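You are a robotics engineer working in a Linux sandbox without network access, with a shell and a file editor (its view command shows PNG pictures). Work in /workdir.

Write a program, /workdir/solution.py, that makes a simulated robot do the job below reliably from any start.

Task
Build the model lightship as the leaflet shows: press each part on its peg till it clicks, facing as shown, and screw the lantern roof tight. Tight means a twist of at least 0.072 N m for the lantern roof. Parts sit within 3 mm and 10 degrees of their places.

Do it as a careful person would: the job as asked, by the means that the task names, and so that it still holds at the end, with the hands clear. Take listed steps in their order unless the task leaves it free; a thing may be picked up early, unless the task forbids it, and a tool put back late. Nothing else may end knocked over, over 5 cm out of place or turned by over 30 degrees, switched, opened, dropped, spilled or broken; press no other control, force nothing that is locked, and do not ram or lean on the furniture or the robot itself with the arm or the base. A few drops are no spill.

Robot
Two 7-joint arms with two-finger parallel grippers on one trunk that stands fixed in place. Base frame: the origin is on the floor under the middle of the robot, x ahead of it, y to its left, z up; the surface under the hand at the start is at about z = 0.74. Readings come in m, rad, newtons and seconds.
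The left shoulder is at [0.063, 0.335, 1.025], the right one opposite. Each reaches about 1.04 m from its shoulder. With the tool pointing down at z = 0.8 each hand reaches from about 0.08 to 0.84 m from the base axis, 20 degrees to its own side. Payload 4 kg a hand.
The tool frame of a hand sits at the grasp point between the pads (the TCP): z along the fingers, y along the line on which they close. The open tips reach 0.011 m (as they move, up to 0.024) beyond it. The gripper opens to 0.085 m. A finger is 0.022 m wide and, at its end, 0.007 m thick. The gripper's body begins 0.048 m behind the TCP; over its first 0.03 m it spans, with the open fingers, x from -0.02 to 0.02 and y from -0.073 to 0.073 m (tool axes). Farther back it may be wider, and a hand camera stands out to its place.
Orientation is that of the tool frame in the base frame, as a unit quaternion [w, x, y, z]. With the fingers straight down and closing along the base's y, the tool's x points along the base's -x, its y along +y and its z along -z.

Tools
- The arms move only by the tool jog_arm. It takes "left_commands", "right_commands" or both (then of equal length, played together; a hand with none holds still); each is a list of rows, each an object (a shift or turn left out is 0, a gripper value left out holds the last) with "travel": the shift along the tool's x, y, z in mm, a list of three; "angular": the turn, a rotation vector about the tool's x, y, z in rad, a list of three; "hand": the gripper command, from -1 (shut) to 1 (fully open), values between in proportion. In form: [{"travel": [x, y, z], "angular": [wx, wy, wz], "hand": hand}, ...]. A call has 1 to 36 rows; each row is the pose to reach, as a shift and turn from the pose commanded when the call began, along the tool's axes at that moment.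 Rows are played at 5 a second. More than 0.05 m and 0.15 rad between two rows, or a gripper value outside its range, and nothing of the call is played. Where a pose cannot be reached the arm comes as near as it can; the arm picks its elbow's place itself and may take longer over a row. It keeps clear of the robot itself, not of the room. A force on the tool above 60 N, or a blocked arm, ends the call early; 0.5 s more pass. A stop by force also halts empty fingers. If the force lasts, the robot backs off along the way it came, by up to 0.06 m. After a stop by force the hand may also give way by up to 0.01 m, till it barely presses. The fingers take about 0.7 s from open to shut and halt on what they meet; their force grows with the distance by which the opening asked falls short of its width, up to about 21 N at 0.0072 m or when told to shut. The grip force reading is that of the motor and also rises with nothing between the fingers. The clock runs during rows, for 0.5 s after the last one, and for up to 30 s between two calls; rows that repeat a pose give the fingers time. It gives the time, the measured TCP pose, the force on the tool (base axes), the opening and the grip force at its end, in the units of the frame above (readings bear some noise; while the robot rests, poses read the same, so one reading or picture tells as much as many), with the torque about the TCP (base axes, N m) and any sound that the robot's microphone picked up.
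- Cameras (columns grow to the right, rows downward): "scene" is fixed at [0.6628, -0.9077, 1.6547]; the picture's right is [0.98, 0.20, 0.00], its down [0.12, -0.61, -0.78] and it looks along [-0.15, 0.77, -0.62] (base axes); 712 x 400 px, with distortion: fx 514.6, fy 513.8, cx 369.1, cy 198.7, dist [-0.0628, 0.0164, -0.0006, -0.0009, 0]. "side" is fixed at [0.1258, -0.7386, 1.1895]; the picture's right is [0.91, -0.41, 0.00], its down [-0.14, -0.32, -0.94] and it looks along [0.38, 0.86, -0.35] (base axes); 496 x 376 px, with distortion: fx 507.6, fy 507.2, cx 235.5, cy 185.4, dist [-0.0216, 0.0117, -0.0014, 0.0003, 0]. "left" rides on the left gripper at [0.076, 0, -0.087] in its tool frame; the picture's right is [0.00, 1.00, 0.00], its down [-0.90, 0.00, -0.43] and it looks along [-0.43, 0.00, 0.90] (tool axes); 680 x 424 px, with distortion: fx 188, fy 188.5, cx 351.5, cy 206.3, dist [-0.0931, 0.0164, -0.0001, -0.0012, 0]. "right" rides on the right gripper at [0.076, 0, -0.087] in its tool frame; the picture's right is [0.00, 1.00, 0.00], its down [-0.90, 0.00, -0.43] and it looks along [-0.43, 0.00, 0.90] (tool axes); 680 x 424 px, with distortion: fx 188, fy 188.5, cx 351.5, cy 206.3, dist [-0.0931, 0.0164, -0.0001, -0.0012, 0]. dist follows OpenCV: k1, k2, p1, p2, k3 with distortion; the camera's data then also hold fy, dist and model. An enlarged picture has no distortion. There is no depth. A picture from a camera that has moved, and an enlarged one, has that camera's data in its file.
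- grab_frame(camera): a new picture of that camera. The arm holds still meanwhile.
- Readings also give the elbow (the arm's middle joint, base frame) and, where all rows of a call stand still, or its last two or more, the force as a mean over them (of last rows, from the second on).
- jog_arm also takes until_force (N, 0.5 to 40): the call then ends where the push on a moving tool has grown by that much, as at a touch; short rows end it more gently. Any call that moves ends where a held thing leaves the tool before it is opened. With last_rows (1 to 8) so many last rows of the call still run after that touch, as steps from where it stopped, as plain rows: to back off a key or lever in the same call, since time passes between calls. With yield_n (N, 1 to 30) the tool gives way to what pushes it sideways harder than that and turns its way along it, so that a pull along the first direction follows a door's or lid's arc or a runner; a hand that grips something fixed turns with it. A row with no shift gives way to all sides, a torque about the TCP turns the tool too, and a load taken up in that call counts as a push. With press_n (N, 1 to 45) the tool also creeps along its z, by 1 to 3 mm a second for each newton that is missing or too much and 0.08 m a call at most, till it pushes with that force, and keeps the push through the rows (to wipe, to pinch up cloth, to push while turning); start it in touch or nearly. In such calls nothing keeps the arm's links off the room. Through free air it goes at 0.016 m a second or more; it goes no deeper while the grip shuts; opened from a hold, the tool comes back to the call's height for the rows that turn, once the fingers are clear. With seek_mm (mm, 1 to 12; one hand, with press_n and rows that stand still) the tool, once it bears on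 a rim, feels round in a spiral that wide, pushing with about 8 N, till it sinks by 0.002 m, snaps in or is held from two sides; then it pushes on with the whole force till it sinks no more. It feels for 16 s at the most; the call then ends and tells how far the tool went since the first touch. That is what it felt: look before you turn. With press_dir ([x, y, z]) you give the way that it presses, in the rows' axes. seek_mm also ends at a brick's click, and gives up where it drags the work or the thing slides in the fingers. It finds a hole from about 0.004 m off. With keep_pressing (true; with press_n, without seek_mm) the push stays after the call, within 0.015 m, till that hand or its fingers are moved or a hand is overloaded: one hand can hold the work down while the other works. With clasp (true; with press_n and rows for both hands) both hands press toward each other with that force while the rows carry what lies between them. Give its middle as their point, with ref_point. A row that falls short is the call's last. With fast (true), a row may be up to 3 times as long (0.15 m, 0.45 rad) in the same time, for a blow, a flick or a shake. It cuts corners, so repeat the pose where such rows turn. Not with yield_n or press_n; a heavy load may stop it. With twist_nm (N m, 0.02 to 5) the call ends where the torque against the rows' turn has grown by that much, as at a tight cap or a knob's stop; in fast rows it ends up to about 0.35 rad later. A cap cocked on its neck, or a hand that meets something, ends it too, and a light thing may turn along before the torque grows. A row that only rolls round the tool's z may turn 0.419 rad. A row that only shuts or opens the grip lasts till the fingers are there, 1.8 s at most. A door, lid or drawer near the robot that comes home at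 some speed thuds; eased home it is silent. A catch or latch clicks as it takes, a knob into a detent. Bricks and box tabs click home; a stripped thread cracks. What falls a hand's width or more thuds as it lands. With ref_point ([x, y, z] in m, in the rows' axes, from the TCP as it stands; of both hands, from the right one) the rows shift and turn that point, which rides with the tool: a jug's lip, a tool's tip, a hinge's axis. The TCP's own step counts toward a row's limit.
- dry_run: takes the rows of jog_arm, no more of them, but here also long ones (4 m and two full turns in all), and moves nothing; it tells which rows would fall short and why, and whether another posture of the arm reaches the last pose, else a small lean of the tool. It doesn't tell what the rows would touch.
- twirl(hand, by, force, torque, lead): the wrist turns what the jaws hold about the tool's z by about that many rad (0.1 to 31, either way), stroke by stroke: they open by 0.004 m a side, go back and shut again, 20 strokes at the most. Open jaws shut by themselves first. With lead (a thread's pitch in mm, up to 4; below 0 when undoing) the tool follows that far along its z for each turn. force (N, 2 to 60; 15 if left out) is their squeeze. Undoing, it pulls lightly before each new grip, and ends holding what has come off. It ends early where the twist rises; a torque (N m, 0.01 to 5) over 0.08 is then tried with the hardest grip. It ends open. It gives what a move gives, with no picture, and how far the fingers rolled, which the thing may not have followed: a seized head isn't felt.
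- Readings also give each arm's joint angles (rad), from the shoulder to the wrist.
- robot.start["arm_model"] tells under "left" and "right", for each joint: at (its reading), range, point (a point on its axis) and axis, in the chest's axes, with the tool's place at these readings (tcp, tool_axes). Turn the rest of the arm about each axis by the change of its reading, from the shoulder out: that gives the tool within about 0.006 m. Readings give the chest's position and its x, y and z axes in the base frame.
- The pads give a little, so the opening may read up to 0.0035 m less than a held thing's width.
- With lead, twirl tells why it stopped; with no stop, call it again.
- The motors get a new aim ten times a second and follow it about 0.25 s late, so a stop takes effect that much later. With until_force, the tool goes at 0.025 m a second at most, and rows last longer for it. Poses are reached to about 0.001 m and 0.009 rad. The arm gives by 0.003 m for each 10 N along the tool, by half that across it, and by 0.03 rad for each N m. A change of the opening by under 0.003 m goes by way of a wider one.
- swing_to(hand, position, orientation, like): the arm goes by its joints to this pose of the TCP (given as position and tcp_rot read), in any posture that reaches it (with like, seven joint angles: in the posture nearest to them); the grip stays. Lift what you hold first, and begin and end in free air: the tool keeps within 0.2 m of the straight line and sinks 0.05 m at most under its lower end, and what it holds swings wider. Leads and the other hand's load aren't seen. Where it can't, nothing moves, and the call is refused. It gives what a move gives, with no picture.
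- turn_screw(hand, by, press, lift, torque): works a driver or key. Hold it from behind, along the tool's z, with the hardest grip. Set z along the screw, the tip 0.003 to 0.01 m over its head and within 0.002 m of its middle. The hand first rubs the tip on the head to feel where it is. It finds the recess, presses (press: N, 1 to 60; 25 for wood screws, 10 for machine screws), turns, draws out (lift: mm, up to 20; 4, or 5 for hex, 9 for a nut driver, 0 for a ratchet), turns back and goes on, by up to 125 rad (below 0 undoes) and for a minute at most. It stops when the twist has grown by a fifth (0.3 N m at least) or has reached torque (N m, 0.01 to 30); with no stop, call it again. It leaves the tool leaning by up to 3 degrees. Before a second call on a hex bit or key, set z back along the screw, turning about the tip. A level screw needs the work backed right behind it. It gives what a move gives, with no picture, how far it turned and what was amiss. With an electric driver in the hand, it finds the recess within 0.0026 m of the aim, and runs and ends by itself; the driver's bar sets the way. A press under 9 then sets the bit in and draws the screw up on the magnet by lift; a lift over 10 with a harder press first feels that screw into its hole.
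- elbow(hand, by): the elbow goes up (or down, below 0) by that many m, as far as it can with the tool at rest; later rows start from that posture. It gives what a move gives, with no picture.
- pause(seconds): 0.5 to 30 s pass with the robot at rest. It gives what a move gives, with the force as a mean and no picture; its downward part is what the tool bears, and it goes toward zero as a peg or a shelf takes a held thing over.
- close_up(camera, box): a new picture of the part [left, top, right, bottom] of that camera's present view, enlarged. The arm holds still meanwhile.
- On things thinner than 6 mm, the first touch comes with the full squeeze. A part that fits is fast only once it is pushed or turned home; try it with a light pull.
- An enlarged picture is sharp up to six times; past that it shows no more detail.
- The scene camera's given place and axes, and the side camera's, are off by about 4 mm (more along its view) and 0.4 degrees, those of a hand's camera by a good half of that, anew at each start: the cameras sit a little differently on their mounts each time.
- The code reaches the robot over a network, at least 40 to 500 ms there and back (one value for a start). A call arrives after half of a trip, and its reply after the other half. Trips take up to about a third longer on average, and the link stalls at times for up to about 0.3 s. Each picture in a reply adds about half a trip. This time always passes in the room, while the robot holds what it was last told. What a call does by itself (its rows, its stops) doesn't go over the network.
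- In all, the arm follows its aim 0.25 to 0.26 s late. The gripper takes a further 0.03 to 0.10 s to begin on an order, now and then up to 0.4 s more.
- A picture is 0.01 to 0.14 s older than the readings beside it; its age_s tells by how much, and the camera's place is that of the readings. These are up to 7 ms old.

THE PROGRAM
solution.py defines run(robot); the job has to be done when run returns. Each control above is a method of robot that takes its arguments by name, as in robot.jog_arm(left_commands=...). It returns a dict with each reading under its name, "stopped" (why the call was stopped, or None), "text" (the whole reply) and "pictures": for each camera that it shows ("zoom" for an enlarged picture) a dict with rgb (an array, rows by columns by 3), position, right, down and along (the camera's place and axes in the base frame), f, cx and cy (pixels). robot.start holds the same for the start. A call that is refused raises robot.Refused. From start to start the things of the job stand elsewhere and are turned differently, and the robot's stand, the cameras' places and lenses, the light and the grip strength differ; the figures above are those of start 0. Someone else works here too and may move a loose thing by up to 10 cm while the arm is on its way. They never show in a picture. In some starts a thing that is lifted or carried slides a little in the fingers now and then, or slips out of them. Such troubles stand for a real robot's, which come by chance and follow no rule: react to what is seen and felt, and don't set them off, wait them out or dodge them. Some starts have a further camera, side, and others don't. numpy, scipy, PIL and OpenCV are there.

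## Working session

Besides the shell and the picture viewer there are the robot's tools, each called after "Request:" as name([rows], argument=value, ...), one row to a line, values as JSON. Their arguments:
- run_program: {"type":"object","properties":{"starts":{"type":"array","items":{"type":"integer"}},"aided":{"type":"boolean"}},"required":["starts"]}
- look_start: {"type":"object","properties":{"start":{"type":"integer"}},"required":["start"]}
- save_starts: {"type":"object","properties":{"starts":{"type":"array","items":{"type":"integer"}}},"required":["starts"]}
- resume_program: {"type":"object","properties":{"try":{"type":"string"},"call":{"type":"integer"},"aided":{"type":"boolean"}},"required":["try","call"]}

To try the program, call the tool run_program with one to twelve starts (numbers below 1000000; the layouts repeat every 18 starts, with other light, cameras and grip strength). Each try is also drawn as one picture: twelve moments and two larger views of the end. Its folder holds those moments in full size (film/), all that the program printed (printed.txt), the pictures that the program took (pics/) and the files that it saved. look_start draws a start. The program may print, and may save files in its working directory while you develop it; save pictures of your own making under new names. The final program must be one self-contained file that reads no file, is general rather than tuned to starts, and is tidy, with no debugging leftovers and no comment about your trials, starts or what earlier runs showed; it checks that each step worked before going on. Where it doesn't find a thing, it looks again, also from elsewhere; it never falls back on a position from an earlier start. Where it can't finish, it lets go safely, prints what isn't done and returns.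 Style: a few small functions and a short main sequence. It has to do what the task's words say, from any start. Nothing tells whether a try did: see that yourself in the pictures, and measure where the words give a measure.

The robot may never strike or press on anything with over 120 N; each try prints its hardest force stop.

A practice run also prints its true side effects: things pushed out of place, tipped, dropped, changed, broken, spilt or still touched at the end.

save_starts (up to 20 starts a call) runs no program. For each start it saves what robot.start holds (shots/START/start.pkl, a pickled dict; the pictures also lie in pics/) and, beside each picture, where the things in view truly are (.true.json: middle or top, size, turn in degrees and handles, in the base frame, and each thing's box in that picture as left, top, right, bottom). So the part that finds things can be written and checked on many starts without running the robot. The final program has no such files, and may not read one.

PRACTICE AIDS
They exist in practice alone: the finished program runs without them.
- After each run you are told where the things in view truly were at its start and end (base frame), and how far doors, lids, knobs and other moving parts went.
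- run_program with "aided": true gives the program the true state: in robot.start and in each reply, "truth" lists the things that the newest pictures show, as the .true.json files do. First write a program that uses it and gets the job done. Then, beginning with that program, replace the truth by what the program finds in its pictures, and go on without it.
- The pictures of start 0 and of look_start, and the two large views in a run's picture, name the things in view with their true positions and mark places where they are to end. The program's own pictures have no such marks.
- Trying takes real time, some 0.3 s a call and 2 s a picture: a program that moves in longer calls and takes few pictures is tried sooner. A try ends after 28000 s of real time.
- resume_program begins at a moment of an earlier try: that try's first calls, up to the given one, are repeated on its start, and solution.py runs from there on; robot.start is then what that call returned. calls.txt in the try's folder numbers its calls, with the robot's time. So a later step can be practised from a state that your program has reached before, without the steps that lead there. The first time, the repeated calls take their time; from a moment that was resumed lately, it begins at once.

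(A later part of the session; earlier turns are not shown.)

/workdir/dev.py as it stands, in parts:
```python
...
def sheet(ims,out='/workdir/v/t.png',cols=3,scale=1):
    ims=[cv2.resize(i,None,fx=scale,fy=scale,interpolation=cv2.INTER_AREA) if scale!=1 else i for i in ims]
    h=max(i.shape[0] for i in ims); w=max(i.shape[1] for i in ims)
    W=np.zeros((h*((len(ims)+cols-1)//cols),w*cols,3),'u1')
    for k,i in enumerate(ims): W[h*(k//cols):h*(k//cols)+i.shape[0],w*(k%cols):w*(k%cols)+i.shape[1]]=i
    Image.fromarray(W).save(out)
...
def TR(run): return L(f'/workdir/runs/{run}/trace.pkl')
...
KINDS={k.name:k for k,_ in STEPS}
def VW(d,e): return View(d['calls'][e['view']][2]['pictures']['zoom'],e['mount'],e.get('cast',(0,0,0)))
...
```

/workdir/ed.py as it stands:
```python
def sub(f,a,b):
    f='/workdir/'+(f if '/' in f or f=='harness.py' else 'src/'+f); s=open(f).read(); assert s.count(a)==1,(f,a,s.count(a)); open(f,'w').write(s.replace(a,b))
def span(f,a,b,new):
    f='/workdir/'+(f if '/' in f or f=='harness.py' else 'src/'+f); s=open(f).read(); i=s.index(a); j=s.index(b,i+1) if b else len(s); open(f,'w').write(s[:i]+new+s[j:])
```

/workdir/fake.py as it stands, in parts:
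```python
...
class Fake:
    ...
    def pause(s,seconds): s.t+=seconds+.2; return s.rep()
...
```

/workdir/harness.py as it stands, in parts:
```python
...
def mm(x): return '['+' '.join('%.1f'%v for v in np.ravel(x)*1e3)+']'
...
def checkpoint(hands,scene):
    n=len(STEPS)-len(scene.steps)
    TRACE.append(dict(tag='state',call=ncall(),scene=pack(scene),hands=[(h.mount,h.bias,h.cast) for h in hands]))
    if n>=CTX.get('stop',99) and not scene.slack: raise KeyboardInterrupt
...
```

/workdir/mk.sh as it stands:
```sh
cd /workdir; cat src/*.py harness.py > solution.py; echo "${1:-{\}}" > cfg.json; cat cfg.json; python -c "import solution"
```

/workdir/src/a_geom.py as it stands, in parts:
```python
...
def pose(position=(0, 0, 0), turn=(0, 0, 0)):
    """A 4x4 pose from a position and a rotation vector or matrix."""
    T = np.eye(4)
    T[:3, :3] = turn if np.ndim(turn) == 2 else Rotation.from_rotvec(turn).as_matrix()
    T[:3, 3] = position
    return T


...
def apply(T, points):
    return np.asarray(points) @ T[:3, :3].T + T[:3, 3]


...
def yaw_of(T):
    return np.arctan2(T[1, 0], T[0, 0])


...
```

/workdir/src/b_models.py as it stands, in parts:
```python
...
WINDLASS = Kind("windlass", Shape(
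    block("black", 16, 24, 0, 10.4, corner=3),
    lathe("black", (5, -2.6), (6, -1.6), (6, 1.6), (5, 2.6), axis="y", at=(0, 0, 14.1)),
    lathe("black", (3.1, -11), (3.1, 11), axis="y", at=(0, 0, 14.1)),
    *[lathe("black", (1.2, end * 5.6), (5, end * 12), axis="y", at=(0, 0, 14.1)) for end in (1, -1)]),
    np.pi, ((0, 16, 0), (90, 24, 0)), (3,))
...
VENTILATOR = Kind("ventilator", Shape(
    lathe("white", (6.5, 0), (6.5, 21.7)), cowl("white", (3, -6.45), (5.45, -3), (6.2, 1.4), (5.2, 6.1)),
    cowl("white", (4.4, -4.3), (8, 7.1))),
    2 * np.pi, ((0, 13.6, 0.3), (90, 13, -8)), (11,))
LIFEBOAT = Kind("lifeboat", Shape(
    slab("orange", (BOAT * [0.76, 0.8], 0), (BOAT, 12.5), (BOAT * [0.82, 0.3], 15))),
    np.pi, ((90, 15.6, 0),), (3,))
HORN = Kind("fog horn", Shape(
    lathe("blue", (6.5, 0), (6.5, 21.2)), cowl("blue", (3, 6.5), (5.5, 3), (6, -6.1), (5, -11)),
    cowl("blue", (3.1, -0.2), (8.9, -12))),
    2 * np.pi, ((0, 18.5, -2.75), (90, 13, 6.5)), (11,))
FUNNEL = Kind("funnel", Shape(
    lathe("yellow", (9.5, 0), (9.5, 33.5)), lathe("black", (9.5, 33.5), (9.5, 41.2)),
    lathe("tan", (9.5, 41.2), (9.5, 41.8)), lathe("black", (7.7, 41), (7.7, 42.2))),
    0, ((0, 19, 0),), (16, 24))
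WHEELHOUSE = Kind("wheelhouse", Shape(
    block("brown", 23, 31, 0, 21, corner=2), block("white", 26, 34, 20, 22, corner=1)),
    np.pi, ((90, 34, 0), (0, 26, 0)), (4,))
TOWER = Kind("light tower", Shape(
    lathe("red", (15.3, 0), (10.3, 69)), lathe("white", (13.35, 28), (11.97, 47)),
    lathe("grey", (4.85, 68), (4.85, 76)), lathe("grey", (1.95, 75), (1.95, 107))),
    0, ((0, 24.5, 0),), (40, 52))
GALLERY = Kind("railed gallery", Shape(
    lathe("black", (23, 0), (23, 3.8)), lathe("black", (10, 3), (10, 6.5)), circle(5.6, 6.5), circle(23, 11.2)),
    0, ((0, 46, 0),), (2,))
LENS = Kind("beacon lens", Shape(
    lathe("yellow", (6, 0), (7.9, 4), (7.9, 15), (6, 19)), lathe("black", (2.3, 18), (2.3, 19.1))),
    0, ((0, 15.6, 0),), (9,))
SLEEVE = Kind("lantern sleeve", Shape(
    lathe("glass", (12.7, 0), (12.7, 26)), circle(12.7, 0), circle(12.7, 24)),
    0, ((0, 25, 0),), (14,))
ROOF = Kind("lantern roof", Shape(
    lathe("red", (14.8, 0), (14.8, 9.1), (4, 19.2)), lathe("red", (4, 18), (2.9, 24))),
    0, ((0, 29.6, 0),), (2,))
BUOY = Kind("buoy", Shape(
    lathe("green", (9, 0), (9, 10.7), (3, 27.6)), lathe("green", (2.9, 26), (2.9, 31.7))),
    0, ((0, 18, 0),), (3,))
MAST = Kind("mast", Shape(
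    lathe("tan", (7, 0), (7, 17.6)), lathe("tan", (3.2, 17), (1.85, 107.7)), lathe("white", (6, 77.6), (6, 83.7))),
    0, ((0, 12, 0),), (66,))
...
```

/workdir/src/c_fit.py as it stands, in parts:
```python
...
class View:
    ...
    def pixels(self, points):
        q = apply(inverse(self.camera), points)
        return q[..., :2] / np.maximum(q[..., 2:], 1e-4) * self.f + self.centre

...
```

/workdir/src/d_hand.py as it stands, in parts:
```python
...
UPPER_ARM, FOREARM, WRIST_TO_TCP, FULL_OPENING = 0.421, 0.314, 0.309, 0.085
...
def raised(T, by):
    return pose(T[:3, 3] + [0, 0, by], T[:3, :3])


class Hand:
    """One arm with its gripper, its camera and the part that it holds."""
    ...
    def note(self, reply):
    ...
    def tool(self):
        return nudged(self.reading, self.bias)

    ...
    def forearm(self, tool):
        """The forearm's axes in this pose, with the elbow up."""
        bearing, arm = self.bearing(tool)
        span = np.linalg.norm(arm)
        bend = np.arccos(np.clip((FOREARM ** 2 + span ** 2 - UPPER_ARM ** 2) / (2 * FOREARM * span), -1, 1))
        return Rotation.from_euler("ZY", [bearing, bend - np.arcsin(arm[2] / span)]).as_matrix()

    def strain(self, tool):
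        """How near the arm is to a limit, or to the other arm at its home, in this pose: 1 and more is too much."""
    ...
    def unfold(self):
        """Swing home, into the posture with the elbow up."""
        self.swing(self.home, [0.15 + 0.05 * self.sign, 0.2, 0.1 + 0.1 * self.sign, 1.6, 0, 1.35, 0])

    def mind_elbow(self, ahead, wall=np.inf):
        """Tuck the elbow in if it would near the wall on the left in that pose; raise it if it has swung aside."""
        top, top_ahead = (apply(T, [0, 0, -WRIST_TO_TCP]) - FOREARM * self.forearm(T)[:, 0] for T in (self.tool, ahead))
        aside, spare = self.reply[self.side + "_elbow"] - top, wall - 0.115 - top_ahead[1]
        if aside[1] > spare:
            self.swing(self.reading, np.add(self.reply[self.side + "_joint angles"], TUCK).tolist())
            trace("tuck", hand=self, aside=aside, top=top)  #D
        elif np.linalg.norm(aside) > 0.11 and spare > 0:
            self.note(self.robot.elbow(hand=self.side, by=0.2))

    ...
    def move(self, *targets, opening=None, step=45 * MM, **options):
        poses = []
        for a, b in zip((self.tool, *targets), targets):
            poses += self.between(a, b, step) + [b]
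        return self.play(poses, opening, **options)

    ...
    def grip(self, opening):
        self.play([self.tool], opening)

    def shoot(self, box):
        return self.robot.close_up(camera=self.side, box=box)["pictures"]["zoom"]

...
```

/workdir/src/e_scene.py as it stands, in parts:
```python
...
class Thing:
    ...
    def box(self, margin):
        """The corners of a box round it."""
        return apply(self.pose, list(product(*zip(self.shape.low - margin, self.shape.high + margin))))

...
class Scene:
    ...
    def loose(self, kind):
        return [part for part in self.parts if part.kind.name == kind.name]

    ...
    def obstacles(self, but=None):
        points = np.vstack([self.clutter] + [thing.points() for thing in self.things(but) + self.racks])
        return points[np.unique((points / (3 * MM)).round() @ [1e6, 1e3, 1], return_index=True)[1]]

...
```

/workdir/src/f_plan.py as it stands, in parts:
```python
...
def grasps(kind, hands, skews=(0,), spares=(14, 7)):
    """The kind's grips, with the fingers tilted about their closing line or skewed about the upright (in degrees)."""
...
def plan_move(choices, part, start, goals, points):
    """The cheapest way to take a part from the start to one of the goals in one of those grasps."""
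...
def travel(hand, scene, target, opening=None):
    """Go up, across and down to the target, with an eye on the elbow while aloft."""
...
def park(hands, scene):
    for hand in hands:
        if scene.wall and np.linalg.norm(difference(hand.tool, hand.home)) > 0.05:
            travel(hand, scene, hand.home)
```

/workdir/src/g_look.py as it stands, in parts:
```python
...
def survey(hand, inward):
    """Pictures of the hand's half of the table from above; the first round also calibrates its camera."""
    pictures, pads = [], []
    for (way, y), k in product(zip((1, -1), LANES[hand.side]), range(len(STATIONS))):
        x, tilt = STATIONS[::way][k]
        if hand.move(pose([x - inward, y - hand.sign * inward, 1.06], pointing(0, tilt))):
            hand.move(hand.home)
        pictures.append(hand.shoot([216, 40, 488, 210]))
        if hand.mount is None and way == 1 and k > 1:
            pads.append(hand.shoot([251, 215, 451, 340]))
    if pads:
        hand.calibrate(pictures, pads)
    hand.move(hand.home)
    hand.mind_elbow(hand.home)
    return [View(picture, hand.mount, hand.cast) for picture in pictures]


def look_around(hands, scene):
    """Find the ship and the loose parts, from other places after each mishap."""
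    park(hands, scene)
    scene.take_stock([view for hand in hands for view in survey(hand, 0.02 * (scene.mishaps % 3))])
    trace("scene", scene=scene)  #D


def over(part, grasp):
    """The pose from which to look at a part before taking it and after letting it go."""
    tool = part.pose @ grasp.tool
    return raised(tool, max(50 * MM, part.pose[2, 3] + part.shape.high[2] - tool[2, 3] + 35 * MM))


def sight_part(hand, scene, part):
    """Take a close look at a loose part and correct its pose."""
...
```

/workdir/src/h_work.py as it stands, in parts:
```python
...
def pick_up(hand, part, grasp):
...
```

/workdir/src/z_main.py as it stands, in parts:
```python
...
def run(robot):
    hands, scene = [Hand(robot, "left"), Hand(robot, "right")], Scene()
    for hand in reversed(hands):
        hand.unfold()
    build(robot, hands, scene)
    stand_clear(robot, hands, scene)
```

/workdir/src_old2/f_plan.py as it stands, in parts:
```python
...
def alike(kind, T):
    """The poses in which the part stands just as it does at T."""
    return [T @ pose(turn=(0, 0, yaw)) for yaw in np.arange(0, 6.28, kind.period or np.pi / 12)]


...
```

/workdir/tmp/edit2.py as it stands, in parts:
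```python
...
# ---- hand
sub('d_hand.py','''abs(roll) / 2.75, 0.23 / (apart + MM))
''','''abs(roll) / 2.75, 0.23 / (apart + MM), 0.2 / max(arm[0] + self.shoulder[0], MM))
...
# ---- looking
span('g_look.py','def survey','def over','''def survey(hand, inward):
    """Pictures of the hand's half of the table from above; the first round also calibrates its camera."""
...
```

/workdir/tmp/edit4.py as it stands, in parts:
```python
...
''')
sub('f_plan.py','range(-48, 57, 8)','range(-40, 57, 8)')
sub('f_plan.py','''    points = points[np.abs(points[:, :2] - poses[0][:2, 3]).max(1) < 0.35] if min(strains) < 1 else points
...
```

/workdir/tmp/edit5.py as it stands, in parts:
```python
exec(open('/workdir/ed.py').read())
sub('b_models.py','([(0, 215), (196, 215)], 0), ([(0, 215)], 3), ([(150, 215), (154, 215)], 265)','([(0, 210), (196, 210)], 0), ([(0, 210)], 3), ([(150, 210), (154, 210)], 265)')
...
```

Request:
run_program(starts=[41,42])

```text
start 41: the program ran to its end; ended at 1242 s after 571 calls; force stops 0; side effects: none; picture: runs/021_start41/film.png
truly, at the start (base frame, m): lightship hull middle [0.605, 0.036, 0.771], turned -88.0 degrees; railed gallery middle [0.487, -0.175, 0.746], turned 86.0 degrees; beacon lens middle [0.411, -0.078, 0.749], turned -163.0 degrees; lantern sleeve middle [0.592, -0.306, 0.753], turned 50.0 degrees; deckhouse middle [0.455, 0.171, 0.755], turned 159.0 degrees; windlass middle [0.469, 0.233, 0.75], turned -66.0 degrees; lifeboat middle [0.588, 0.399, 0.747], turned 56.0 degrees; lifeboat middle [0.63, 0.325, 0.747], turned 84.0 degrees; ventilator middle [0.34, 0.259, 0.757], turned -138.0 degrees; ventilator middle [0.486, 0.003, 0.757], turned -53.0 degrees; wheelhouse middle [0.42, 0.072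, 0.751], turned 117.0 degrees; ship funnel middle [0.761, 0.291, 0.761], turned 54.0 degrees; fog horn middle [0.363, 0.197, 0.757], turned -136.0 degrees; light tower middle [0.336, 0.094, 0.793], turned 108.0 degrees; lantern roof middle [0.352, -0.214, 0.752], turned 9.0 degrees; mast middle [0.543, -0.24, 0.8], turned -90.0 degrees
truly, at the end (base frame, m): lightship hull middle [0.605, 0.036, 0.771], turned -88.0 degrees; railed gallery middle [0.606, 0.011, 0.866], turned 103.0 degrees; beacon lens middle [0.606, 0.011, 0.877], turned -147.0 degrees; lantern sleeve middle [0.605, 0.011, 0.877], turned 35.0 degrees; deckhouse middle [0.603, 0.091, 0.805], turned -87.0 degrees; windlass middle [0.611, -0.112, 0.8], turned -88.0 degrees; lifeboat middle [0.58, 0.163, 0.798], turned 92.0 degrees; lifeboat middle [0.62, 0.165, 0.798], turned -89.0 degrees; ventilator middle [0.588, -0.037, 0.807], turned -87.0 degrees; ventilator middle [0.628, -0.035, 0.807], turned -88.0 degrees; wheelhouse middle [0.604, 0.065, 0.823], turned 92.0 degrees; ship funnel middle [0.602, 0.095, 0.833], turned 58.0 degrees; fog horn middle [0.601, 0.125, 0.83], turned -88.0 degrees; light tower middle [0.606, 0.011, 0.844], turned 124.0 degrees; lantern roof middle [0.606, 0.011, 0.902], turned 13.0 degrees; mast middle [0.598, 0.204, 0.844], turned -43.0 degrees
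z [168.6] M [0.0, -0.01, 0.01] {'stopped': None, 'fingers rolled': 15.708, 'strokes': 6}
   twirl z [168.5] M [-0.01, -0.01, 0.01] {'stopped': 'the twist at the wrist rose to the torque asked for', 'fingers rolled': 3.194, 'strokes': 4}
   after like 0.73 dz [-0.1] 0.75
== 14 buoy call 481 t 1058.3 real 1734 right final cost 0.1 tilt 0.0 w [18.0 32.0] head 30.0 32.3 at [478.0 -107.0]
   pre 0.56 d [-0.8 -0.5] -0.0
   grip [18.1] off [-0.3 0.3 0.2] F [-0.5, 0.3, 0.1]
   load d [-0.3 0.5 0.0] [-0.0 -0.2 -0.0] like 0.54 open [18.1]
   load d [0.1 0.1 0.0] [-0.2 -0.2 0.0] like 0.43 open [18.1]
   ship d [-0.4 -0.4] like 0.62 peg [-0.0 0.0 0.0] sup 0.08
   above (0, 0) [-0.4 0.2 8.8] F [-0.2, 0.5, 0.5]  
   push 6 [-0.4 -0.1 2.0] F [-2.7, -0.3, 0.3] free 
   push 10 [-0.6 -0.2 0.3] F [-1.3, 0.3, 0.6]  snap
   after like 0.25 dz [1.3] 0.31
== 15 mast call 508 t 1111.1 real 1809 left final cost 4.5 tilt 8.0 w [12.0 26.0] head -60.0 -12.7 at [543.2 -238.7]
   ! 513 elbow  {'left hand out of reach, approached as far as the arm can': 'row 1'}
   pre 0.60 0.06 d [-0.5 -0.4] -0.0
   grip [11.6] off [-0.2 0.3 -0.2] F [0.0, -0.2, 0.0]
   load d [0.1 0.3 -0.0] [-1.9 0.0 -0.0] like 0.50 open [11.6]
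   ! 525 jog_arm  {'left hand out of reach, approached as far as the arm can': 'row 3 (row 3: joint 4 at its end (1 is at the shoulder); short by 0.012 m and 0.0 rad)'}
   swing d [-0.2 0.2 -0.0] 0.2 like 0.45
   load d [-0.1 0.2 -0.0] [1.8 1.1 -0.0] like 0.46 open [11.6]
   ship d [0.8 0.5] like 0.51 peg [0.1 -0.1 -0.0] sup 0.25
   above (0, 0) [0.3 -0.2 12.8] F [-1.9, 0.8, -0.1]  
   push 6 [-0.1 -0.1 6.6] F [1.0, -0.9, 0.2] free 
   push 10 [-0.6 -0.4 -0.1] F [-0.1, -0.1, 0.3]  snap
   after like 0.62 dz [0.1] 0.62
== 16 mast call 540 t 1179.3 real 1886 right final cost 0.2 tilt 0.0 w [12.0 26.0] head 15.0 32.2 at [607.1 -238.9]
   pre 0.47 0.06 d [-0.8 -0.2] -0.0
   grip [11.5] off [-0.4 -0.5 -0.4] F [0.4, -0.4, 0.8]
   load d [0.1 -0.1 0.0] [3.4 -1.4 0.0] like 0.51 open [11.5]
   swing d [0.1 0.0 -0.0] -0.1 like 0.50
   load d [0.0 0.0 -0.0] [0.9 -0.6 -0.0] like 0.49 open [11.5]
   ship d [-0.3 0.1] like 0.45 peg [-0.0 -0.0 0.0] sup 0.41
   above (0, 0) [-0.2 -0.8 13.0] F [0.6, -0.3, -0.3]  
   push 6 [-0.6 0.3 7.5] F [0.1, -0.3, -0.6] free 
   push 10 [0.3 0.2 0.5] F [-2.1, -2.2, 8.7] free snap
   after like 0.59 dz [0.5] 0.62
calls 571 t 1241.7 real 1947 cpu 316 {'jog_arm': 1128, 'close_up': 196, 'pause': 104, 'twirl': 185, 'swing_to': 15, 'elbow': 2} max elbow y 0.4251

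start 42: the program ran to its end; ended at 1151 s after 545 calls; force stops 0; side effects: none; picture: runs/021_start42/film.png
truly, at the start (base frame, m): lightship hull middle [0.681, 0.028, 0.771], turned -87.0 degrees; railed gallery middle [0.548, -0.04, 0.746], turned 175.0 degrees; beacon lens middle [0.587, -0.258, 0.749], turned 109.0 degrees; lantern sleeve middle [0.428, -0.075, 0.753], turned -102.0 degrees; deckhouse middle [0.523, 0.055, 0.755], turned -97.0 degrees; windlass middle [0.905, 0.32, 0.75], turned 8.0 degrees; lifeboat middle [0.555, 0.247, 0.747], turned -103.0 degrees; lifeboat middle [0.493, 0.408, 0.747], turned 76.0 degrees; ventilator middle [0.437, 0.003, 0.757], turned -46.0 degrees; ventilator middle [0.727, 0.284, 0.757], turned -59.0 degrees; wheelhouse middle [0.705, 0.394, 0.751], turned 10.0 degrees; ship funnel middle [0.535, 0.158, 0.761], turned -138.0 degrees; fog horn middle [0.654, 0.333, 0.757], turned -9.0 degrees; light tower middle [0.446, 0.248, 0.793], turned -143.0 degrees; lantern roof middle [0.512, -0.172, 0.752], turned -80.0 degrees; mast middle [0.643, -0.24, 0.8], turned -90.0 degrees
truly, at the end (base frame, m): lightship hull middle [0.681, 0.028, 0.771], turned -87.0 degrees; railed gallery middle [0.682, 0.003, 0.866], turned 175.0 degrees; beacon lens middle [0.682, 0.003, 0.877], turned 124.0 degrees; lantern sleeve middle [0.682, 0.003, 0.877], turned -87.0 degrees; deckhouse middle [0.678, 0.083, 0.805], turned -87.0 degrees; windlass middle [0.688, -0.12, 0.8], turned 93.0 degrees; lifeboat middle [0.695, 0.157, 0.798], turned 92.0 degrees; lifeboat middle [0.655, 0.155, 0.798], turned 94.0 degrees; ventilator middle [0.704, -0.043, 0.807], turned -86.0 degrees; ventilator middle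 [0.664, -0.045, 0.807], turned -86.0 degrees; wheelhouse middle [0.68, 0.057, 0.823], turned -87.0 degrees; ship funnel middle [0.678, 0.087, 0.833], turned 150.0 degrees; fog horn middle [0.677, 0.116, 0.83], turned -88.0 degrees; light tower middle [0.682, 0.003, 0.844], turned -112.0 degrees; lantern roof middle [0.682, 0.003, 0.902], turned -69.0 degrees; mast middle [0.673, 0.196, 0.844], turned -57.0 degrees
pen [28.9]
   ship d [0.5 -0.1] like 0.50 peg [0.0 0.1 -0.0] sup 0.02
   above (0, 0) [-0.2 -0.2 8.7] F [-0.2, -0.5, -0.1]  
   push 6 [0.1 0.4 2.0] F [1.1, -1.0, 0.3]  
   plumb tilt 2.8 strain 0.97 [0.492, 1.105, 0.01, 0.447, -0.007, 1.543, 0.009]
   twirl z [168.1] M [-0.02, -0.05, -0.01] {'stopped': None, 'fingers rolled': 15.359, 'strokes': 6}
   twirl z [167.4] M [0.01, 0.02, 0.01] {'stopped': 'the twist at the wrist rose to the torque asked for', 'fingers rolled': 3.368, 'strokes': 4}
   after like 0.79 dz [-0.3] 0.79
== 14 buoy call 461 t 980.6 real 1562 right final cost 0.7 tilt 0.0 w [18.0 32.0] head 45.0 18.0 at [463.0 74.0]
   pre 0.51 d [0.0 -0.7] 0.0
   grip [18.0] off [-0.5 0.4 0.0] F [0.5, 0.2, 0.9]
   load d [-0.0 0.1 0.0] [-0.0 -0.1 0.0] like 0.53 open [18.0]
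   load d [-0.0 0.0 -0.0] [0.0 -0.1 0.0] like 0.47 open [18.0]
   ship d [-0.4 -0.2] like 0.63 peg [-0.0 -0.0 0.0] sup 0.13
   above (0, 0) [0.2 0.1 9.0] F [-0.2, -0.5, 0.2]  
   push 6 [-0.1 -0.4 2.2] F [-1.7, 0.3, 0.2] free 
   push 10 [-0.3 0.0 0.4] F [-1.0, 0.3, 1.2]  snap
   after like 0.20 dz [1.3] 0.24
== 15 mast call 485 t 1029.4 real 1640 left final cost 6.5 tilt 24.0 w [12.0 26.0] head -45.0 -12.1 at [644.7 -238.8]
   pre 0.60 0.30 d [-1.4 -0.6] 0.0
   grip [11.6] off [-0.7 0.1 0.4] F [-1.0, -0.2, 0.3]
   load d [-0.1 -0.0 -0.0] [-1.2 -0.1 -0.0] like 0.45 open [11.6]
   swing d [-0.1 -0.0 -0.0] 0.1 like 0.38
   load d [-0.0 -0.0 -0.0] [-0.2 0.5 0.0] like 0.38 open [11.6]
   ship d [0.5 0.3] like 0.57 peg [0.0 0.0 -0.0] sup 0.17
   above (0, 0) [-0.2 0.0 13.2] F [0.9, 0.6, -0.5]  
   push 6 [-0.2 0.3 6.6] F [0.3, 0.3, -0.3] free 
   push 10 [0.5 -0.2 0.3] F [-2.6, 0.2, 6.8] free snap
   after like 0.61 dz [-0.0] 0.61
== 16 mast call 514 t 1090.7 real 1719 right final cost 2.1 tilt 8.0 w [12.0 26.0] head 15.0 17.9 at [708.6 -238.6]
   pre 0.48 0.05 d [-0.9 -0.7] -0.0
   grip [11.6] off [1.4 0.2 0.2] F [0.1, -0.2, 0.7]
   load d [-0.5 0.3 0.0] [-2.2 -0.7 -0.0] like 0.48 open [11.6]
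   swing d [0.7 -0.1 -0.0] -0.5 like 0.44
   load d [0.4 -0.1 0.0] [-1.5 -2.4 0.0] like 0.44 open [11.6]
   ship d [-0.4 0.1] like 0.45 peg [0.0 0.1 -0.0] sup 0.34
   above (0, 0) [-0.1 0.1 13.2] F [1.0, 0.6, 0.6]  
   push 6 [-0.3 -0.4 7.3] F [-0.3, 0.7, -1.3] free 
   push 10 [0.4 -0.3 0.1] F [-2.7, -0.3, 6.5] free snap
   after like 0.56 dz [0.3] 0.56
calls 545 t 1150.4 real 1796 cpu 229 {'jog_arm': 1103, 'close_up': 162, 'pause': 107, 'twirl': 175, 'swing_to': 17, 'elbow': 1} max elbow y 0.3718
```

View /workdir/runs/021_start41/film.png

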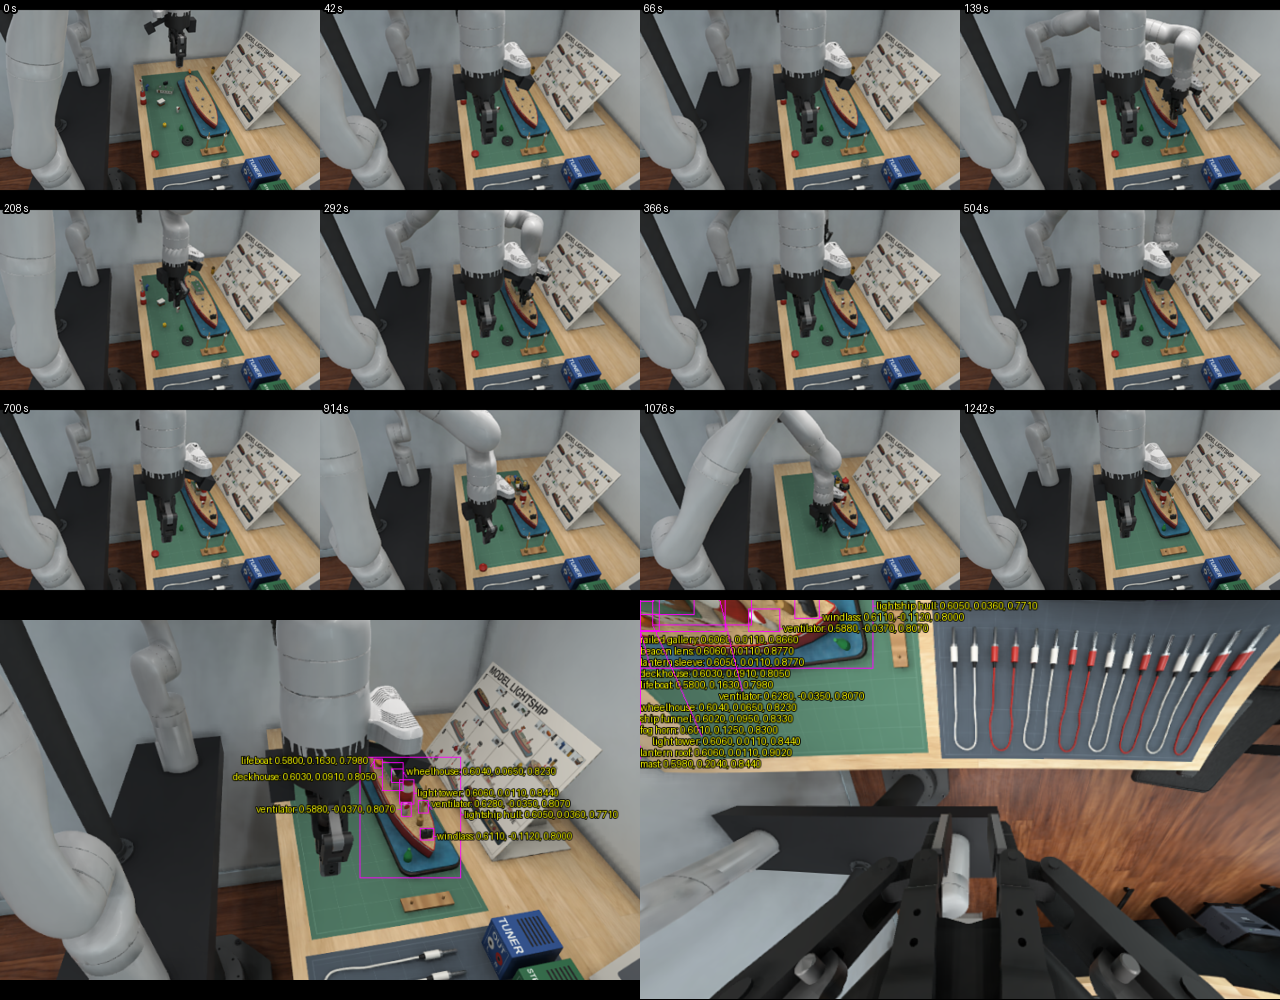

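```bash
cd /workdir; cat short.sh; for s in 41 42; do echo "#### $s"; grep -v "^   \(pre\|grip\|load\|swing\|ship\|above (0, 0)\|push 6 .*free $\|after\|push 10 .*snap$\)" runs/021_start$s/printed.txt | cut -c1-190; done
```

```text
sed -e "s/'hardest press of base, trunk or arm so far'/H/; s/'stops so far'/S/; s/the force on the tool changed by as much as was asked; the commanded pose now lies on the row's line, as far along as the tool got/FORCE/g; s/; the commanded pose is now the measured one//g; s/, 'stopped in row[^}]*}/}/; s/{'stopped in row[^}]*}//; s/stopped: None//; s/stopped: stopped in row//; s/the \(left\|right\) tool went since the first touch/went/" $1 | grep -v "^left_\|^right_\|^chest"
#### 41
   located 0.67
   finds 0.18 lantern sleeve [592.2 -303.8 740.0] 0.13 lantern sleeve [798.3 -450.7 740.0]
   scene ship [604.7 36.6] -87.7 wall 0.478 missing [] fallen [] t 65.6 real 227
== 0 windlass call 40 t 65.6 real 227 left final cost 3.0 tilt 0.0 w [16.0 30.0] head 23.9 2.3 at [468.8 233.7]
== 1 deckhouse call 65 t 143.3 real 315 left final cost 0.9 tilt 0.0 w [40.0 54.0] head -21.0 92.2 at [455.1 171.3]
== 2 ventilator call 88 t 196.4 real 387 right final cost 0.5 tilt 0.0 w [13.6 27.6] head 35.8 2.3 at [486.0 4.1]
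== 3 ventilator call 116 t 250.9 real 460 left final cost 1.6 tilt 0.0 w [13.6 27.6] head -48.8 2.4 at [340.2 259.7]
== 4 lifeboat call 142 t 302.7 real 532 left final cost 0.8 tilt 0.0 w [15.6 29.6] head 83.9 -87.8 at [629.9 325.3]
== 5 lifeboat call 170 t 358.6 real 615 left final cost 1.8 tilt 0.0 w [15.6 29.6] head -124.1 -87.7 at [587.5 399.6]
   tuck elbow y 0.257 -> 0.202 call 172
== 6 fog horn call 194 t 407.6 real 685 left final cost 4.5 tilt 8.0 w [18.5 32.5] head -45.6 2.3 at [361.5 196.3]
   ! 220 jog_arm  {'heard': 'snap, pop'}
   tap 8 left tilt 8.0 [-0.2 -0.6 -11.1] F [0.7, -0.6, 0.5] snap, pop
   tap 8 left tilt 0.2 [0.5 -0.1 -9.7] F [-0.4, 0.1, 0.9] snap
== 7 funnel call 226 t 475.5 real 778 left final cost 2.4 tilt 0.0 w [19.0 33.0] head -90.0 -87.8 at [760.2 291.9]
   tap 8 left tilt 0.2 [-0.7 0.0 -9.6] F [-1.1, -0.9, 2.1] snap
== 8 wheelhouse call 255 t 531.6 real 855 left final cost 0.5 tilt 0.0 w [34.0 48.0] head -63.2 -87.7 at [419.6 72.8]
   tap 8 left tilt 0.1 [0.7 -0.3 -9.5] F [0.2, 0.0, 1.0] snap
== 9 light tower call 283 t 584.6 real 918 left final cost 0.3 tilt 0.0 w [24.5 38.5] head -45.0 -27.7 at [335.7 95.5]
== 10 railed gallery call 308 t 630.0 real 981 right final cost 0.6 tilt 0.0 w [46.0 60.0] head 15.0 32.3 at [487.6 -174.0]
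== 11 beacon lens call 341 t 689.2 real 1076 left final cost 3.3 tilt 0.0 w [15.6 29.6] head -45.0 -27.6 at [411.2 -76.9]
   push 6 [0.7 0.2 29.1] F [-0.6, 1.1, 0.5]  
== 12 lantern sleeve call 377 t 759.6 real 1183 right final cost 1.1 tilt 0.0 w [25.0 39.0] head 45.0 32.3 at [592.2 -303.8]
== 13 lantern roof call 409 t 817.5 real 1267 right final cost 1.7 tilt 0.0 w [29.6 43.6] head 30.0 32.4 at [352.0 -212.9]
the lantern roof is not where it was
   located 0.61
   finds 0.80 lantern roof [372.0 -276.1 740.0] 0.36 ('lantern roof', 0) [370.0 -275.6 740.0] 0.25 ('lantern roof', 1) [376.5 -275.1 740.0] 0.14 ('lantern roof', 0) [377.0 -266.0 740.0]
   scene ship [604.8 36.6] -87.7 wall 0.478 missing [] fallen [] t 882.2 real 1451
== 13 lantern roof call 451 t 882.2 real 1451 right final cost 1.7 tilt 0.0 w [29.6 43.6] head 15.0 32.3 at [372.0 -276.1]
   push 6 [-0.3 0.0 1.7] F [0.4, -0.6, 0.3]  
   plumb tilt 0.2 strain 0.77 [0.7, 0.934, 0.391, 0.848, -0.314, 1.41, 0.159]
   twirl z [168.6] M [0.0, -0.01, 0.01] {'stopped': None, 'fingers rolled': 15.708, 'strokes': 6}
   twirl z [168.5] M [-0.01, -0.01, 0.01] {'stopped': 'the twist at the wrist rose to the torque asked for', 'fingers rolled': 3.194, 'strokes': 4}
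== 14 buoy call 481 t 1058.3 real 1734 right final cost 0.1 tilt 0.0 w [18.0 32.0] head 30.0 32.3 at [478.0 -107.0]
== 15 mast call 508 t 1111.1 real 1809 left final cost 4.5 tilt 8.0 w [12.0 26.0] head -60.0 -12.7 at [543.2 -238.7]
   ! 513 elbow  {'left hand out of reach, approached as far as the arm can': 'row 1'}
   ! 525 jog_arm  {'left hand out of reach, approached as far as the arm can': 'row 3 (row 3: joint 4 at its end (1 is at the shoulder); short by 0.012 m and 0.0 rad)'}
== 16 mast call 540 t 1179.3 real 1886 right final cost 0.2 tilt 0.0 w [12.0 26.0] head 15.0 32.2 at [607.1 -238.9]
calls 571 t 1241.7 real 1947 cpu 316 {'jog_arm': 1128, 'close_up': 196, 'pause': 104, 'twirl': 185, 'swing_to': 15, 'elbow': 2} max elbow y 0.4251
#### 42
   located 0.63
   scene ship [681.9 28.4] -87.2 wall 0.478 missing [] fallen [] t 59.2 real 206
== 0 windlass call 40 t 59.2 real 223 left RELAY cost 36.6 tilt 32.0 w [26.4 33.4] head 152.5 -5.0 at [904.7 321.7]
   down None [-0.3 -0.6 -0.0] F [-0.1, -0.1, 0.7]  
== 0 windlass call 62 t 138.3 real 311 right final cost 5.1 tilt 8.0 w [16.0 30.0] head 120.0 2.8 at [469.7 139.4]
== 1 deckhouse call 88 t 191.2 real 378 left final cost 1.4 tilt 0.0 w [40.0 54.0] head -96.9 -87.1 at [524.4 55.8]
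== 2 ventilator call 115 t 246.4 real 453 right final cost 2.6 tilt 8.0 w [13.6 27.6] head 45.3 2.9 at [437.1 3.9]
== 3 ventilator call 144 t 298.7 real 524 left final cost 3.3 tilt 8.0 w [13.6 27.6] head 32.5 3.0 at [726.5 285.3]
== 4 lifeboat call 174 t 354.6 real 607 left final cost 1.3 tilt 0.0 w [15.6 29.6] head 77.1 -87.1 at [555.7 247.7]
== 5 lifeboat call 202 t 407.4 real 684 left final cost 1.3 tilt 0.0 w [15.6 29.6] head -103.8 -87.0 at [492.9 407.9]
   tuck elbow y 0.269 -> 0.223 call 204
== 6 fog horn call 225 t 451.3 real 747 left final cost 5.0 tilt 8.0 w [18.5 32.5] head 81.5 2.9 at [656.3 333.5]
   ! 230 elbow  {'left hand out of reach, approached as far as the arm can': 'row 1'}
   tap 8 left tilt 8.1 [0.2 0.4 -11.0] F [-0.6, -0.7, 1.7] snap
== 7 funnel call 256 t 512.7 real 832 left final cost 1.3 tilt 0.0 w [19.0 33.0] head -15.0 -87.1 at [535.9 157.7]
   tap 8 left tilt 8.2 [-0.3 -0.6 -9.6] F [-1.6, -0.6, 0.9] snap
== 8 wheelhouse call 282 t 562.0 real 898 left final cost 1.8 tilt 0.0 w [34.0 48.0] head 10.1 -87.2 at [705.5 394.5]
   tuck elbow y 0.232 -> 0.187 call 283
   tap 8 left tilt 8.2 [-0.5 0.3 -10.0] F [-0.5, 0.2, 0.7] snap
== 9 light tower call 312 t 618.6 real 973 left final cost 2.8 tilt 8.0 w [24.5 38.5] head -60.0 -27.2 at [446.5 248.7]
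== 10 railed gallery call 337 t 661.2 real 1043 left final cost 2.9 tilt 8.0 w [46.0 60.0] head -30.0 -27.1 at [549.2 -39.0]
== 11 beacon lens call 364 t 711.8 real 1125 right final cost 6.5 tilt 8.0 w [15.6 29.6] head 15.0 32.9 at [588.4 -257.2]
== 12 lantern sleeve call 395 t 768.7 real 1222 left final cost 3.9 tilt 8.0 w [25.0 39.0] head -45.0 -27.0 at [428.8 -73.7]
== 13 lantern roof call 429 t 827.2 real 1316 right final cost 3.7 tilt 8.0 w [29.6 43.6] head 15.0 32.9 at [513.2 -171.5]
   push 6 [0.1 0.4 2.0] F [1.1, -1.0, 0.3]  
   plumb tilt 2.8 strain 0.97 [0.492, 1.105, 0.01, 0.447, -0.007, 1.543, 0.009]
   twirl z [168.1] M [-0.02, -0.05, -0.01] {'stopped': None, 'fingers rolled': 15.359, 'strokes': 6}
   twirl z [167.4] M [0.01, 0.02, 0.01] {'stopped': 'the twist at the wrist rose to the torque asked for', 'fingers rolled': 3.368, 'strokes': 4}
== 14 buoy call 461 t 980.6 real 1562 right final cost 0.7 tilt 0.0 w [18.0 32.0] head 45.0 18.0 at [463.0 74.0]
== 15 mast call 485 t 1029.4 real 1640 left final cost 6.5 tilt 24.0 w [12.0 26.0] head -45.0 -12.1 at [644.7 -238.8]
== 16 mast call 514 t 1090.7 real 1719 right final cost 2.1 tilt 8.0 w [12.0 26.0] head 15.0 17.9 at [708.6 -238.6]
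calls 545 t 1150.4 real 1796 cpu 229 {'jog_arm': 1103, 'close_up': 162, 'pause': 107, 'twirl': 175, 'swing_to': 17, 'elbow': 1} max elbow y 0.3718
```

```bash
cd /workdir; export OMP_NUM_THREADS=1 OPENBLAS_NUM_THREADS=1; cat > tmp/e1.py <<'E'
exec(open('dev.py').read())
for r in ['021_start41','021_start42']:
    d=TR(r); H=[Hand(type('R',(),{'start':d['start']}),s) for s in('left','right')]
    print({k:v for _,_,rep in d['calls'] for k,v in rep.items() if k.startswith(('hardest','stops so'))})
    for i,(n,a,rep) in enumerate(d['calls']):
        if 'left_elbow' in rep and (a.get('hand')=='left' or 'left_commands' in a) and (168<i<183 if '41' in r else 201<i<210):
            h=H[0]; h.note(rep); top=apply(h.tool,[0,0,-WRIST_TO_TCP])-FOREARM*h.forearm(h.tool)[:,0]
            print(i+1,n,len(a.get('left_commands',[])),rep['t'],rep['left_elbow'],top[1].round(3),h.tool[:3,3],round(np.degrees(yaw_of(h.tool))),rep['left_joint angles'])
ims=[]
for r in ['021_start41','021_start42','016_start19','016_start21']:
    d=TR(r)
    for k in('wheelhouse','windlass','lifeboat','mast','funnel','buoy'):
        e=[e for e in d['trace'] if e['tag']=='pre' and e['kind']==k][0]; v=VW(d,e); px=v.pixels(Thing(KINDS[k].shape,e['pose']).box(.003)); c=(px.min(0)+px.max(0))/2; s=np.ptp(px,axis=0).max()/2
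        ims.append(cv2.warpAffine(v.rgb,np.array([[110/s,0,110-c[0]*110/s],[0,110/s,110-c[1]*110/s]]),(220,220),flags=cv2.INTER_CUBIC))
sheet(ims,cols=6)
E
python tmp/e1.py
```

```text
{}
171 jog_arm 2 361.5 [0.3508, 0.2574, 1.3237] 0.248 [0.62  0.165 0.891] -89 [0.262, 0.782, -0.042, 1.19, 0.03, 1.176, 1.244]
172 swing_to 0 363.5 [0.3334, 0.2016, 1.3193] 0.248 [0.62  0.165 0.891] -89 [0.452, 0.792, 0.34, 1.201, -0.26, 1.196, 1.436]
173 jog_arm 7 365.7 [0.3208, 0.3455, 1.3577] 0.366 [0.586 0.399 0.891] -124 [-0.037, 0.661, 0.166, 1.433, -0.119, 1.061, 2.396]
174 jog_arm 16 369.8 [0.3514, 0.3468, 1.3258] 0.37 [0.587 0.4   0.816] -124 [-0.04, 0.77, 0.162, 1.504, -0.147, 0.883, 2.412]
177 jog_arm 13 378.4 [0.3772, 0.3442, 1.3023] 0.371 [0.588 0.398 0.768] -124 [-0.033, 0.843, 0.161, 1.541, -0.166, 0.764, 2.421]
178 jog_arm 1 379.7 [0.3773, 0.3466, 1.3036] 0.371 [0.588 0.398 0.768] -124 [-0.035, 0.841, 0.159, 1.545, -0.166, 0.763, 2.423]
181 jog_arm 4 383.4 [0.3661, 0.3454, 1.3138] 0.37 [0.588 0.399 0.788] -124 [-0.035, 0.81, 0.161, 1.532, -0.155, 0.806, 2.414]
182 jog_arm 4 385.3 [0.3163, 0.3436, 1.3571] 0.365 [0.588 0.4   0.895] -124 [-0.017, 0.656, 0.197, 1.433, -0.133, 1.059, 2.398]
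183 jog_arm 6 388.1 [0.3018, 0.2137, 1.3481] 0.257 [0.579 0.178 0.894] -87 [0.475, 0.689, 0.335, 1.395, -0.232, 1.098, 1.419]
{}
203 jog_arm 2 409.6 [0.4041, 0.2694, 1.2587] 0.24 [0.695 0.157 0.889] -88 [0.197, 0.984, -0.202, 0.792, 0.173, 1.368, 1.187]
204 swing_to 0 411.6 [0.3917, 0.2233, 1.2599] 0.24 [0.695 0.156 0.89 ] -88 [0.326, 0.974, 0.178, 0.798, -0.15, 1.375, 1.332]
205 jog_arm 9 414.2 [0.2556, 0.3566, 1.3974] 0.369 [0.494 0.408 0.888] -104 [-0.112, 0.489, 0.103, 1.77, -0.066, 0.887, 2.058]
206 jog_arm 15 418.0 [0.2972, 0.3633, 1.3749] 0.375 [0.49  0.407 0.818] -104 [-0.11, 0.604, 0.105, 1.855, -0.096, 0.688, 2.084]
209 jog_arm 14 425.4 [0.3322, 0.3688, 1.3437] 0.382 [0.493 0.409 0.768] -103 [-0.127, 0.707, 0.082, 1.878, -0.105, 0.562, 2.084]
210 jog_arm 1 426.6 [0.331, 0.3718, 1.3465] 0.381 [0.493 0.408 0.768] -103 [-0.127, 0.705, 0.084, 1.883, -0.106, 0.553, 2.08]
```

View /workdir/v/t.png

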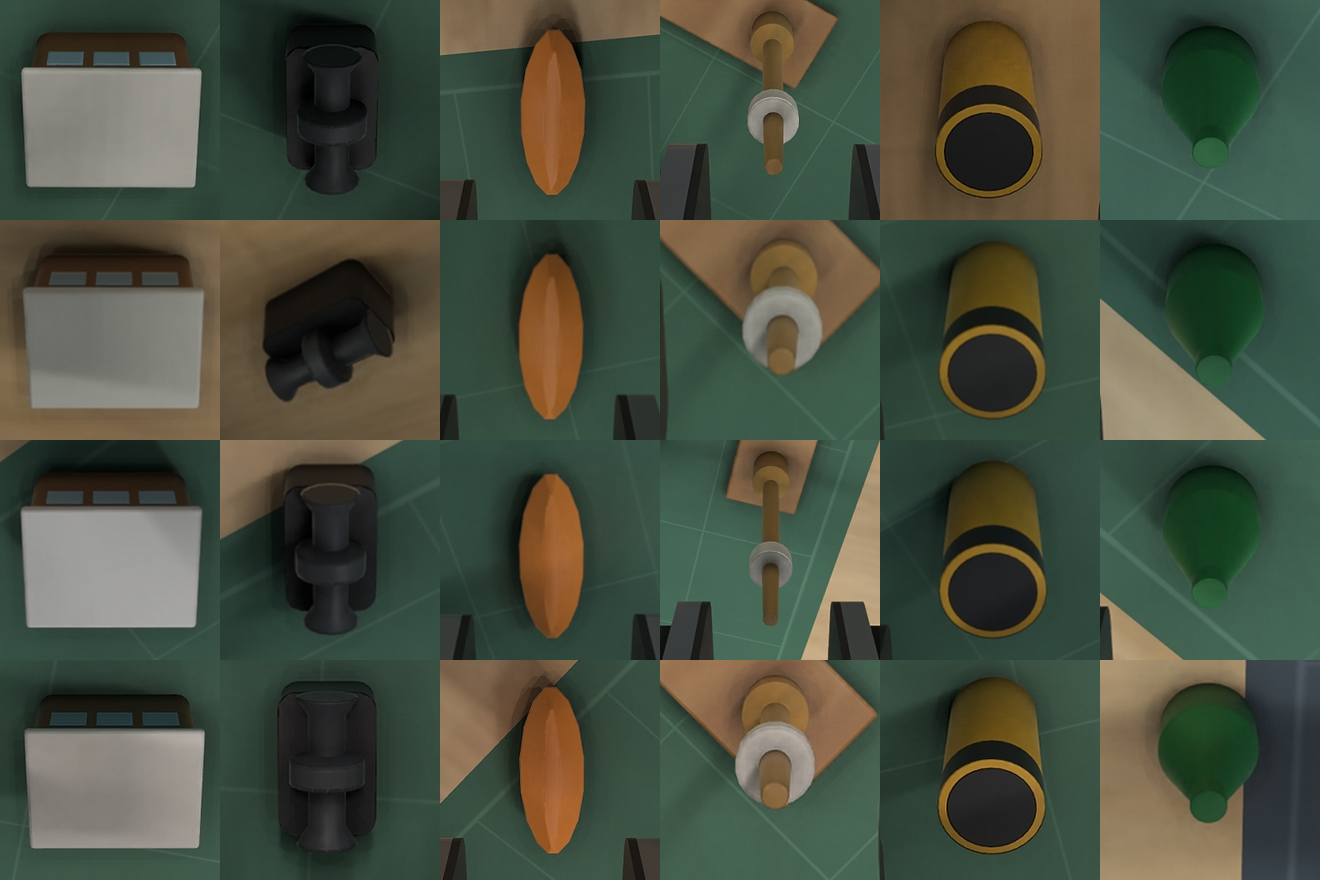

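```bash
cd /workdir; export OMP_NUM_THREADS=1 OPENBLAS_NUM_THREADS=1; cat > tmp/elb.py <<'E'
exec(open('dev.py').read())
for r in sys.argv[1:]:
    d=TR(r); h=Hand(type('R',(),{'start':d['start']}),'left'); rows=[]
    for i,(n,a,rep) in enumerate(d['calls']):
        if 'left_elbow' in rep and (a.get('hand')=='left' or 'left_commands' in a):
            h.note(rep); top=apply(h.tool,[0,0,-WRIST_TO_TCP])-FOREARM*h.forearm(h.tool)[:,0]
            rows.append((i+1,n,len(a.get('left_commands',[])),rep['t'],rep['left_elbow'],float(top[1].round(3)),h.tool[:3,3].round(3).tolist(),round(np.degrees(yaw_of(h.tool))),rep['left_joint angles']))
    k=int(np.argmax([x[4][1] for x in rows]))
    print(r); [print(*x) for x in rows[max(k-4,0):k+4]]
E
python tmp/elb.py 021_start41
```

```text
021_start41
375 jog_arm 5 758.2 [0.3119, 0.1237, 1.2868] 0.17 [0.605, 0.01, 0.948] -28 [0.705, 0.881, 0.475, 0.85, -0.36, 1.47, 0.138]
378 jog_arm 6 763.3 [0.1805, 0.2205, 1.4121] 0.283 [0.481, 0.176, 1.015] -14 [0.764, 0.386, 0.613, 1.538, -0.234, 1.286, 0.115]
379 jog_arm 6 765.4 [0.0529, 0.3416, 1.4451] 0.334 [0.36, 0.339, 1.078] 0 [0.7, -0.047, 0.707, 1.791, 0.033, 1.389, 0.003]
380 jog_arm 2 766.7 [0.0529, 0.3416, 1.4451] 0.334 [0.36, 0.339, 1.08] 0 [0.702, -0.047, 0.705, 1.785, 0.035, 1.398, -0.005]
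418 jog_arm 4 837.3 [-0.0396, 0.4251, 1.4232] 0.323 [0.261, 0.35, 1.061] 0 [0.716, -0.346, 0.555, 2.04, 0.176, 1.396, -0.213]
420 jog_arm 5 839.9 [0.1111, 0.3026, 1.4434] 0.336 [0.412, 0.349, 1.058] 0 [0.649, 0.126, 0.81, 1.723, -0.093, 1.335, 0.175]
422 jog_arm 5 843.1 [0.2339, 0.2555, 1.4014] 0.339 [0.548, 0.348, 1.063] 0 [0.443, 0.459, 0.798, 1.325, -0.342, 1.447, 0.328]
424 jog_arm 4 845.4 [0.308, 0.2595, 1.3556] 0.341 [0.668, 0.35, 1.057] 0 [0.312, 0.649, 0.754, 1.045, -0.492, 1.403, 0.325]
```

```bash
cd /workdir; cat > tmp/edit6.py <<'E'
exec(open('/workdir/ed.py').read())
sub('f_plan.py','''            travel(hand, scene, hand.home)
''','''            travel(hand, scene, hand.home)
            hand.unfold()
''')
sub('g_look.py','''    hand.mind_elbow(hand.home)
''','''    hand.unfold()
''')
sub('g_look.py','pose([x - inward, y - hand.sign * inward, 1.06]','pose([x, y - hand.sign * inward, 1.06]')
sub('g_look.py','0.02 * (scene.mishaps % 3)','0.025 * (scene.mishaps % 3)')
sub('d_hand.py','def mind_elbow(self, ahead, wall=np.inf):','def mind_elbow(self, ahead, wall):')
E
python tmp/edit6.py; cat > tmp/exp.py <<'E'
def experiment(robot,hands,scene):
    for n,kind in enumerate([MAST,TOWER,FUNNEL,VENTILATOR,HORN,LIFEBOAT,WINDLASS,WHEELHOUSE,LENS,BUOY,GALLERY,ROOF,SLEEVE]):
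        try:
            part=scene.loose(kind)[0]; move=plan_move(grasps(kind,hands),part,part.pose,alike(kind,part.pose),scene.obstacles(part)); hand=move.grasp.hand
            park([h for h in hands if h is not hand],scene); part.pose=move.start
            travel(hand,scene,over(part,move.grasp),move.grasp.opening); sight_part(hand,scene,part); pick_up(hand,part,move.grasp)
            T=raised(hand.tool,.10); hand.move(T)
            tilt=max((.55,-.55),key=lambda a:-hand.strain(T@pose(turn=(0,a,0)))); hand.move(T@pose(turn=(0,tilt,0)))
            hand.part=None; hand.heard=''; hand.grip(.07); hand.grasp=None; hand.note(robot.pause(seconds=2)); hand.shoot([100,20,580,320])
            t=[t for t in CTX['truth'] if t['name'].endswith(kind.name)]
            print('DROP',kind.name,mm(move.start[:2,3]),hand.heard,[(mm(x['centre']),x['tilt']) for x in t]); part.pose=move.start
            hand.move(T)
        except Mishap as m:
            print('mishap',m); hand.part=None; hand.grip(.07); hand.grasp=None
    park(hands,scene)
    checkpoint(hands,scene)
    for hand in hands: survey(hand,0)
    checkpoint(hands,scene)
E
bash mk.sh '{"try":"021_start41","call":40,"exp":"/workdir/tmp/exp.py"}'
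```

```text
{"try":"021_start41","call":40,"exp":"/workdir/tmp/exp.py"}
```

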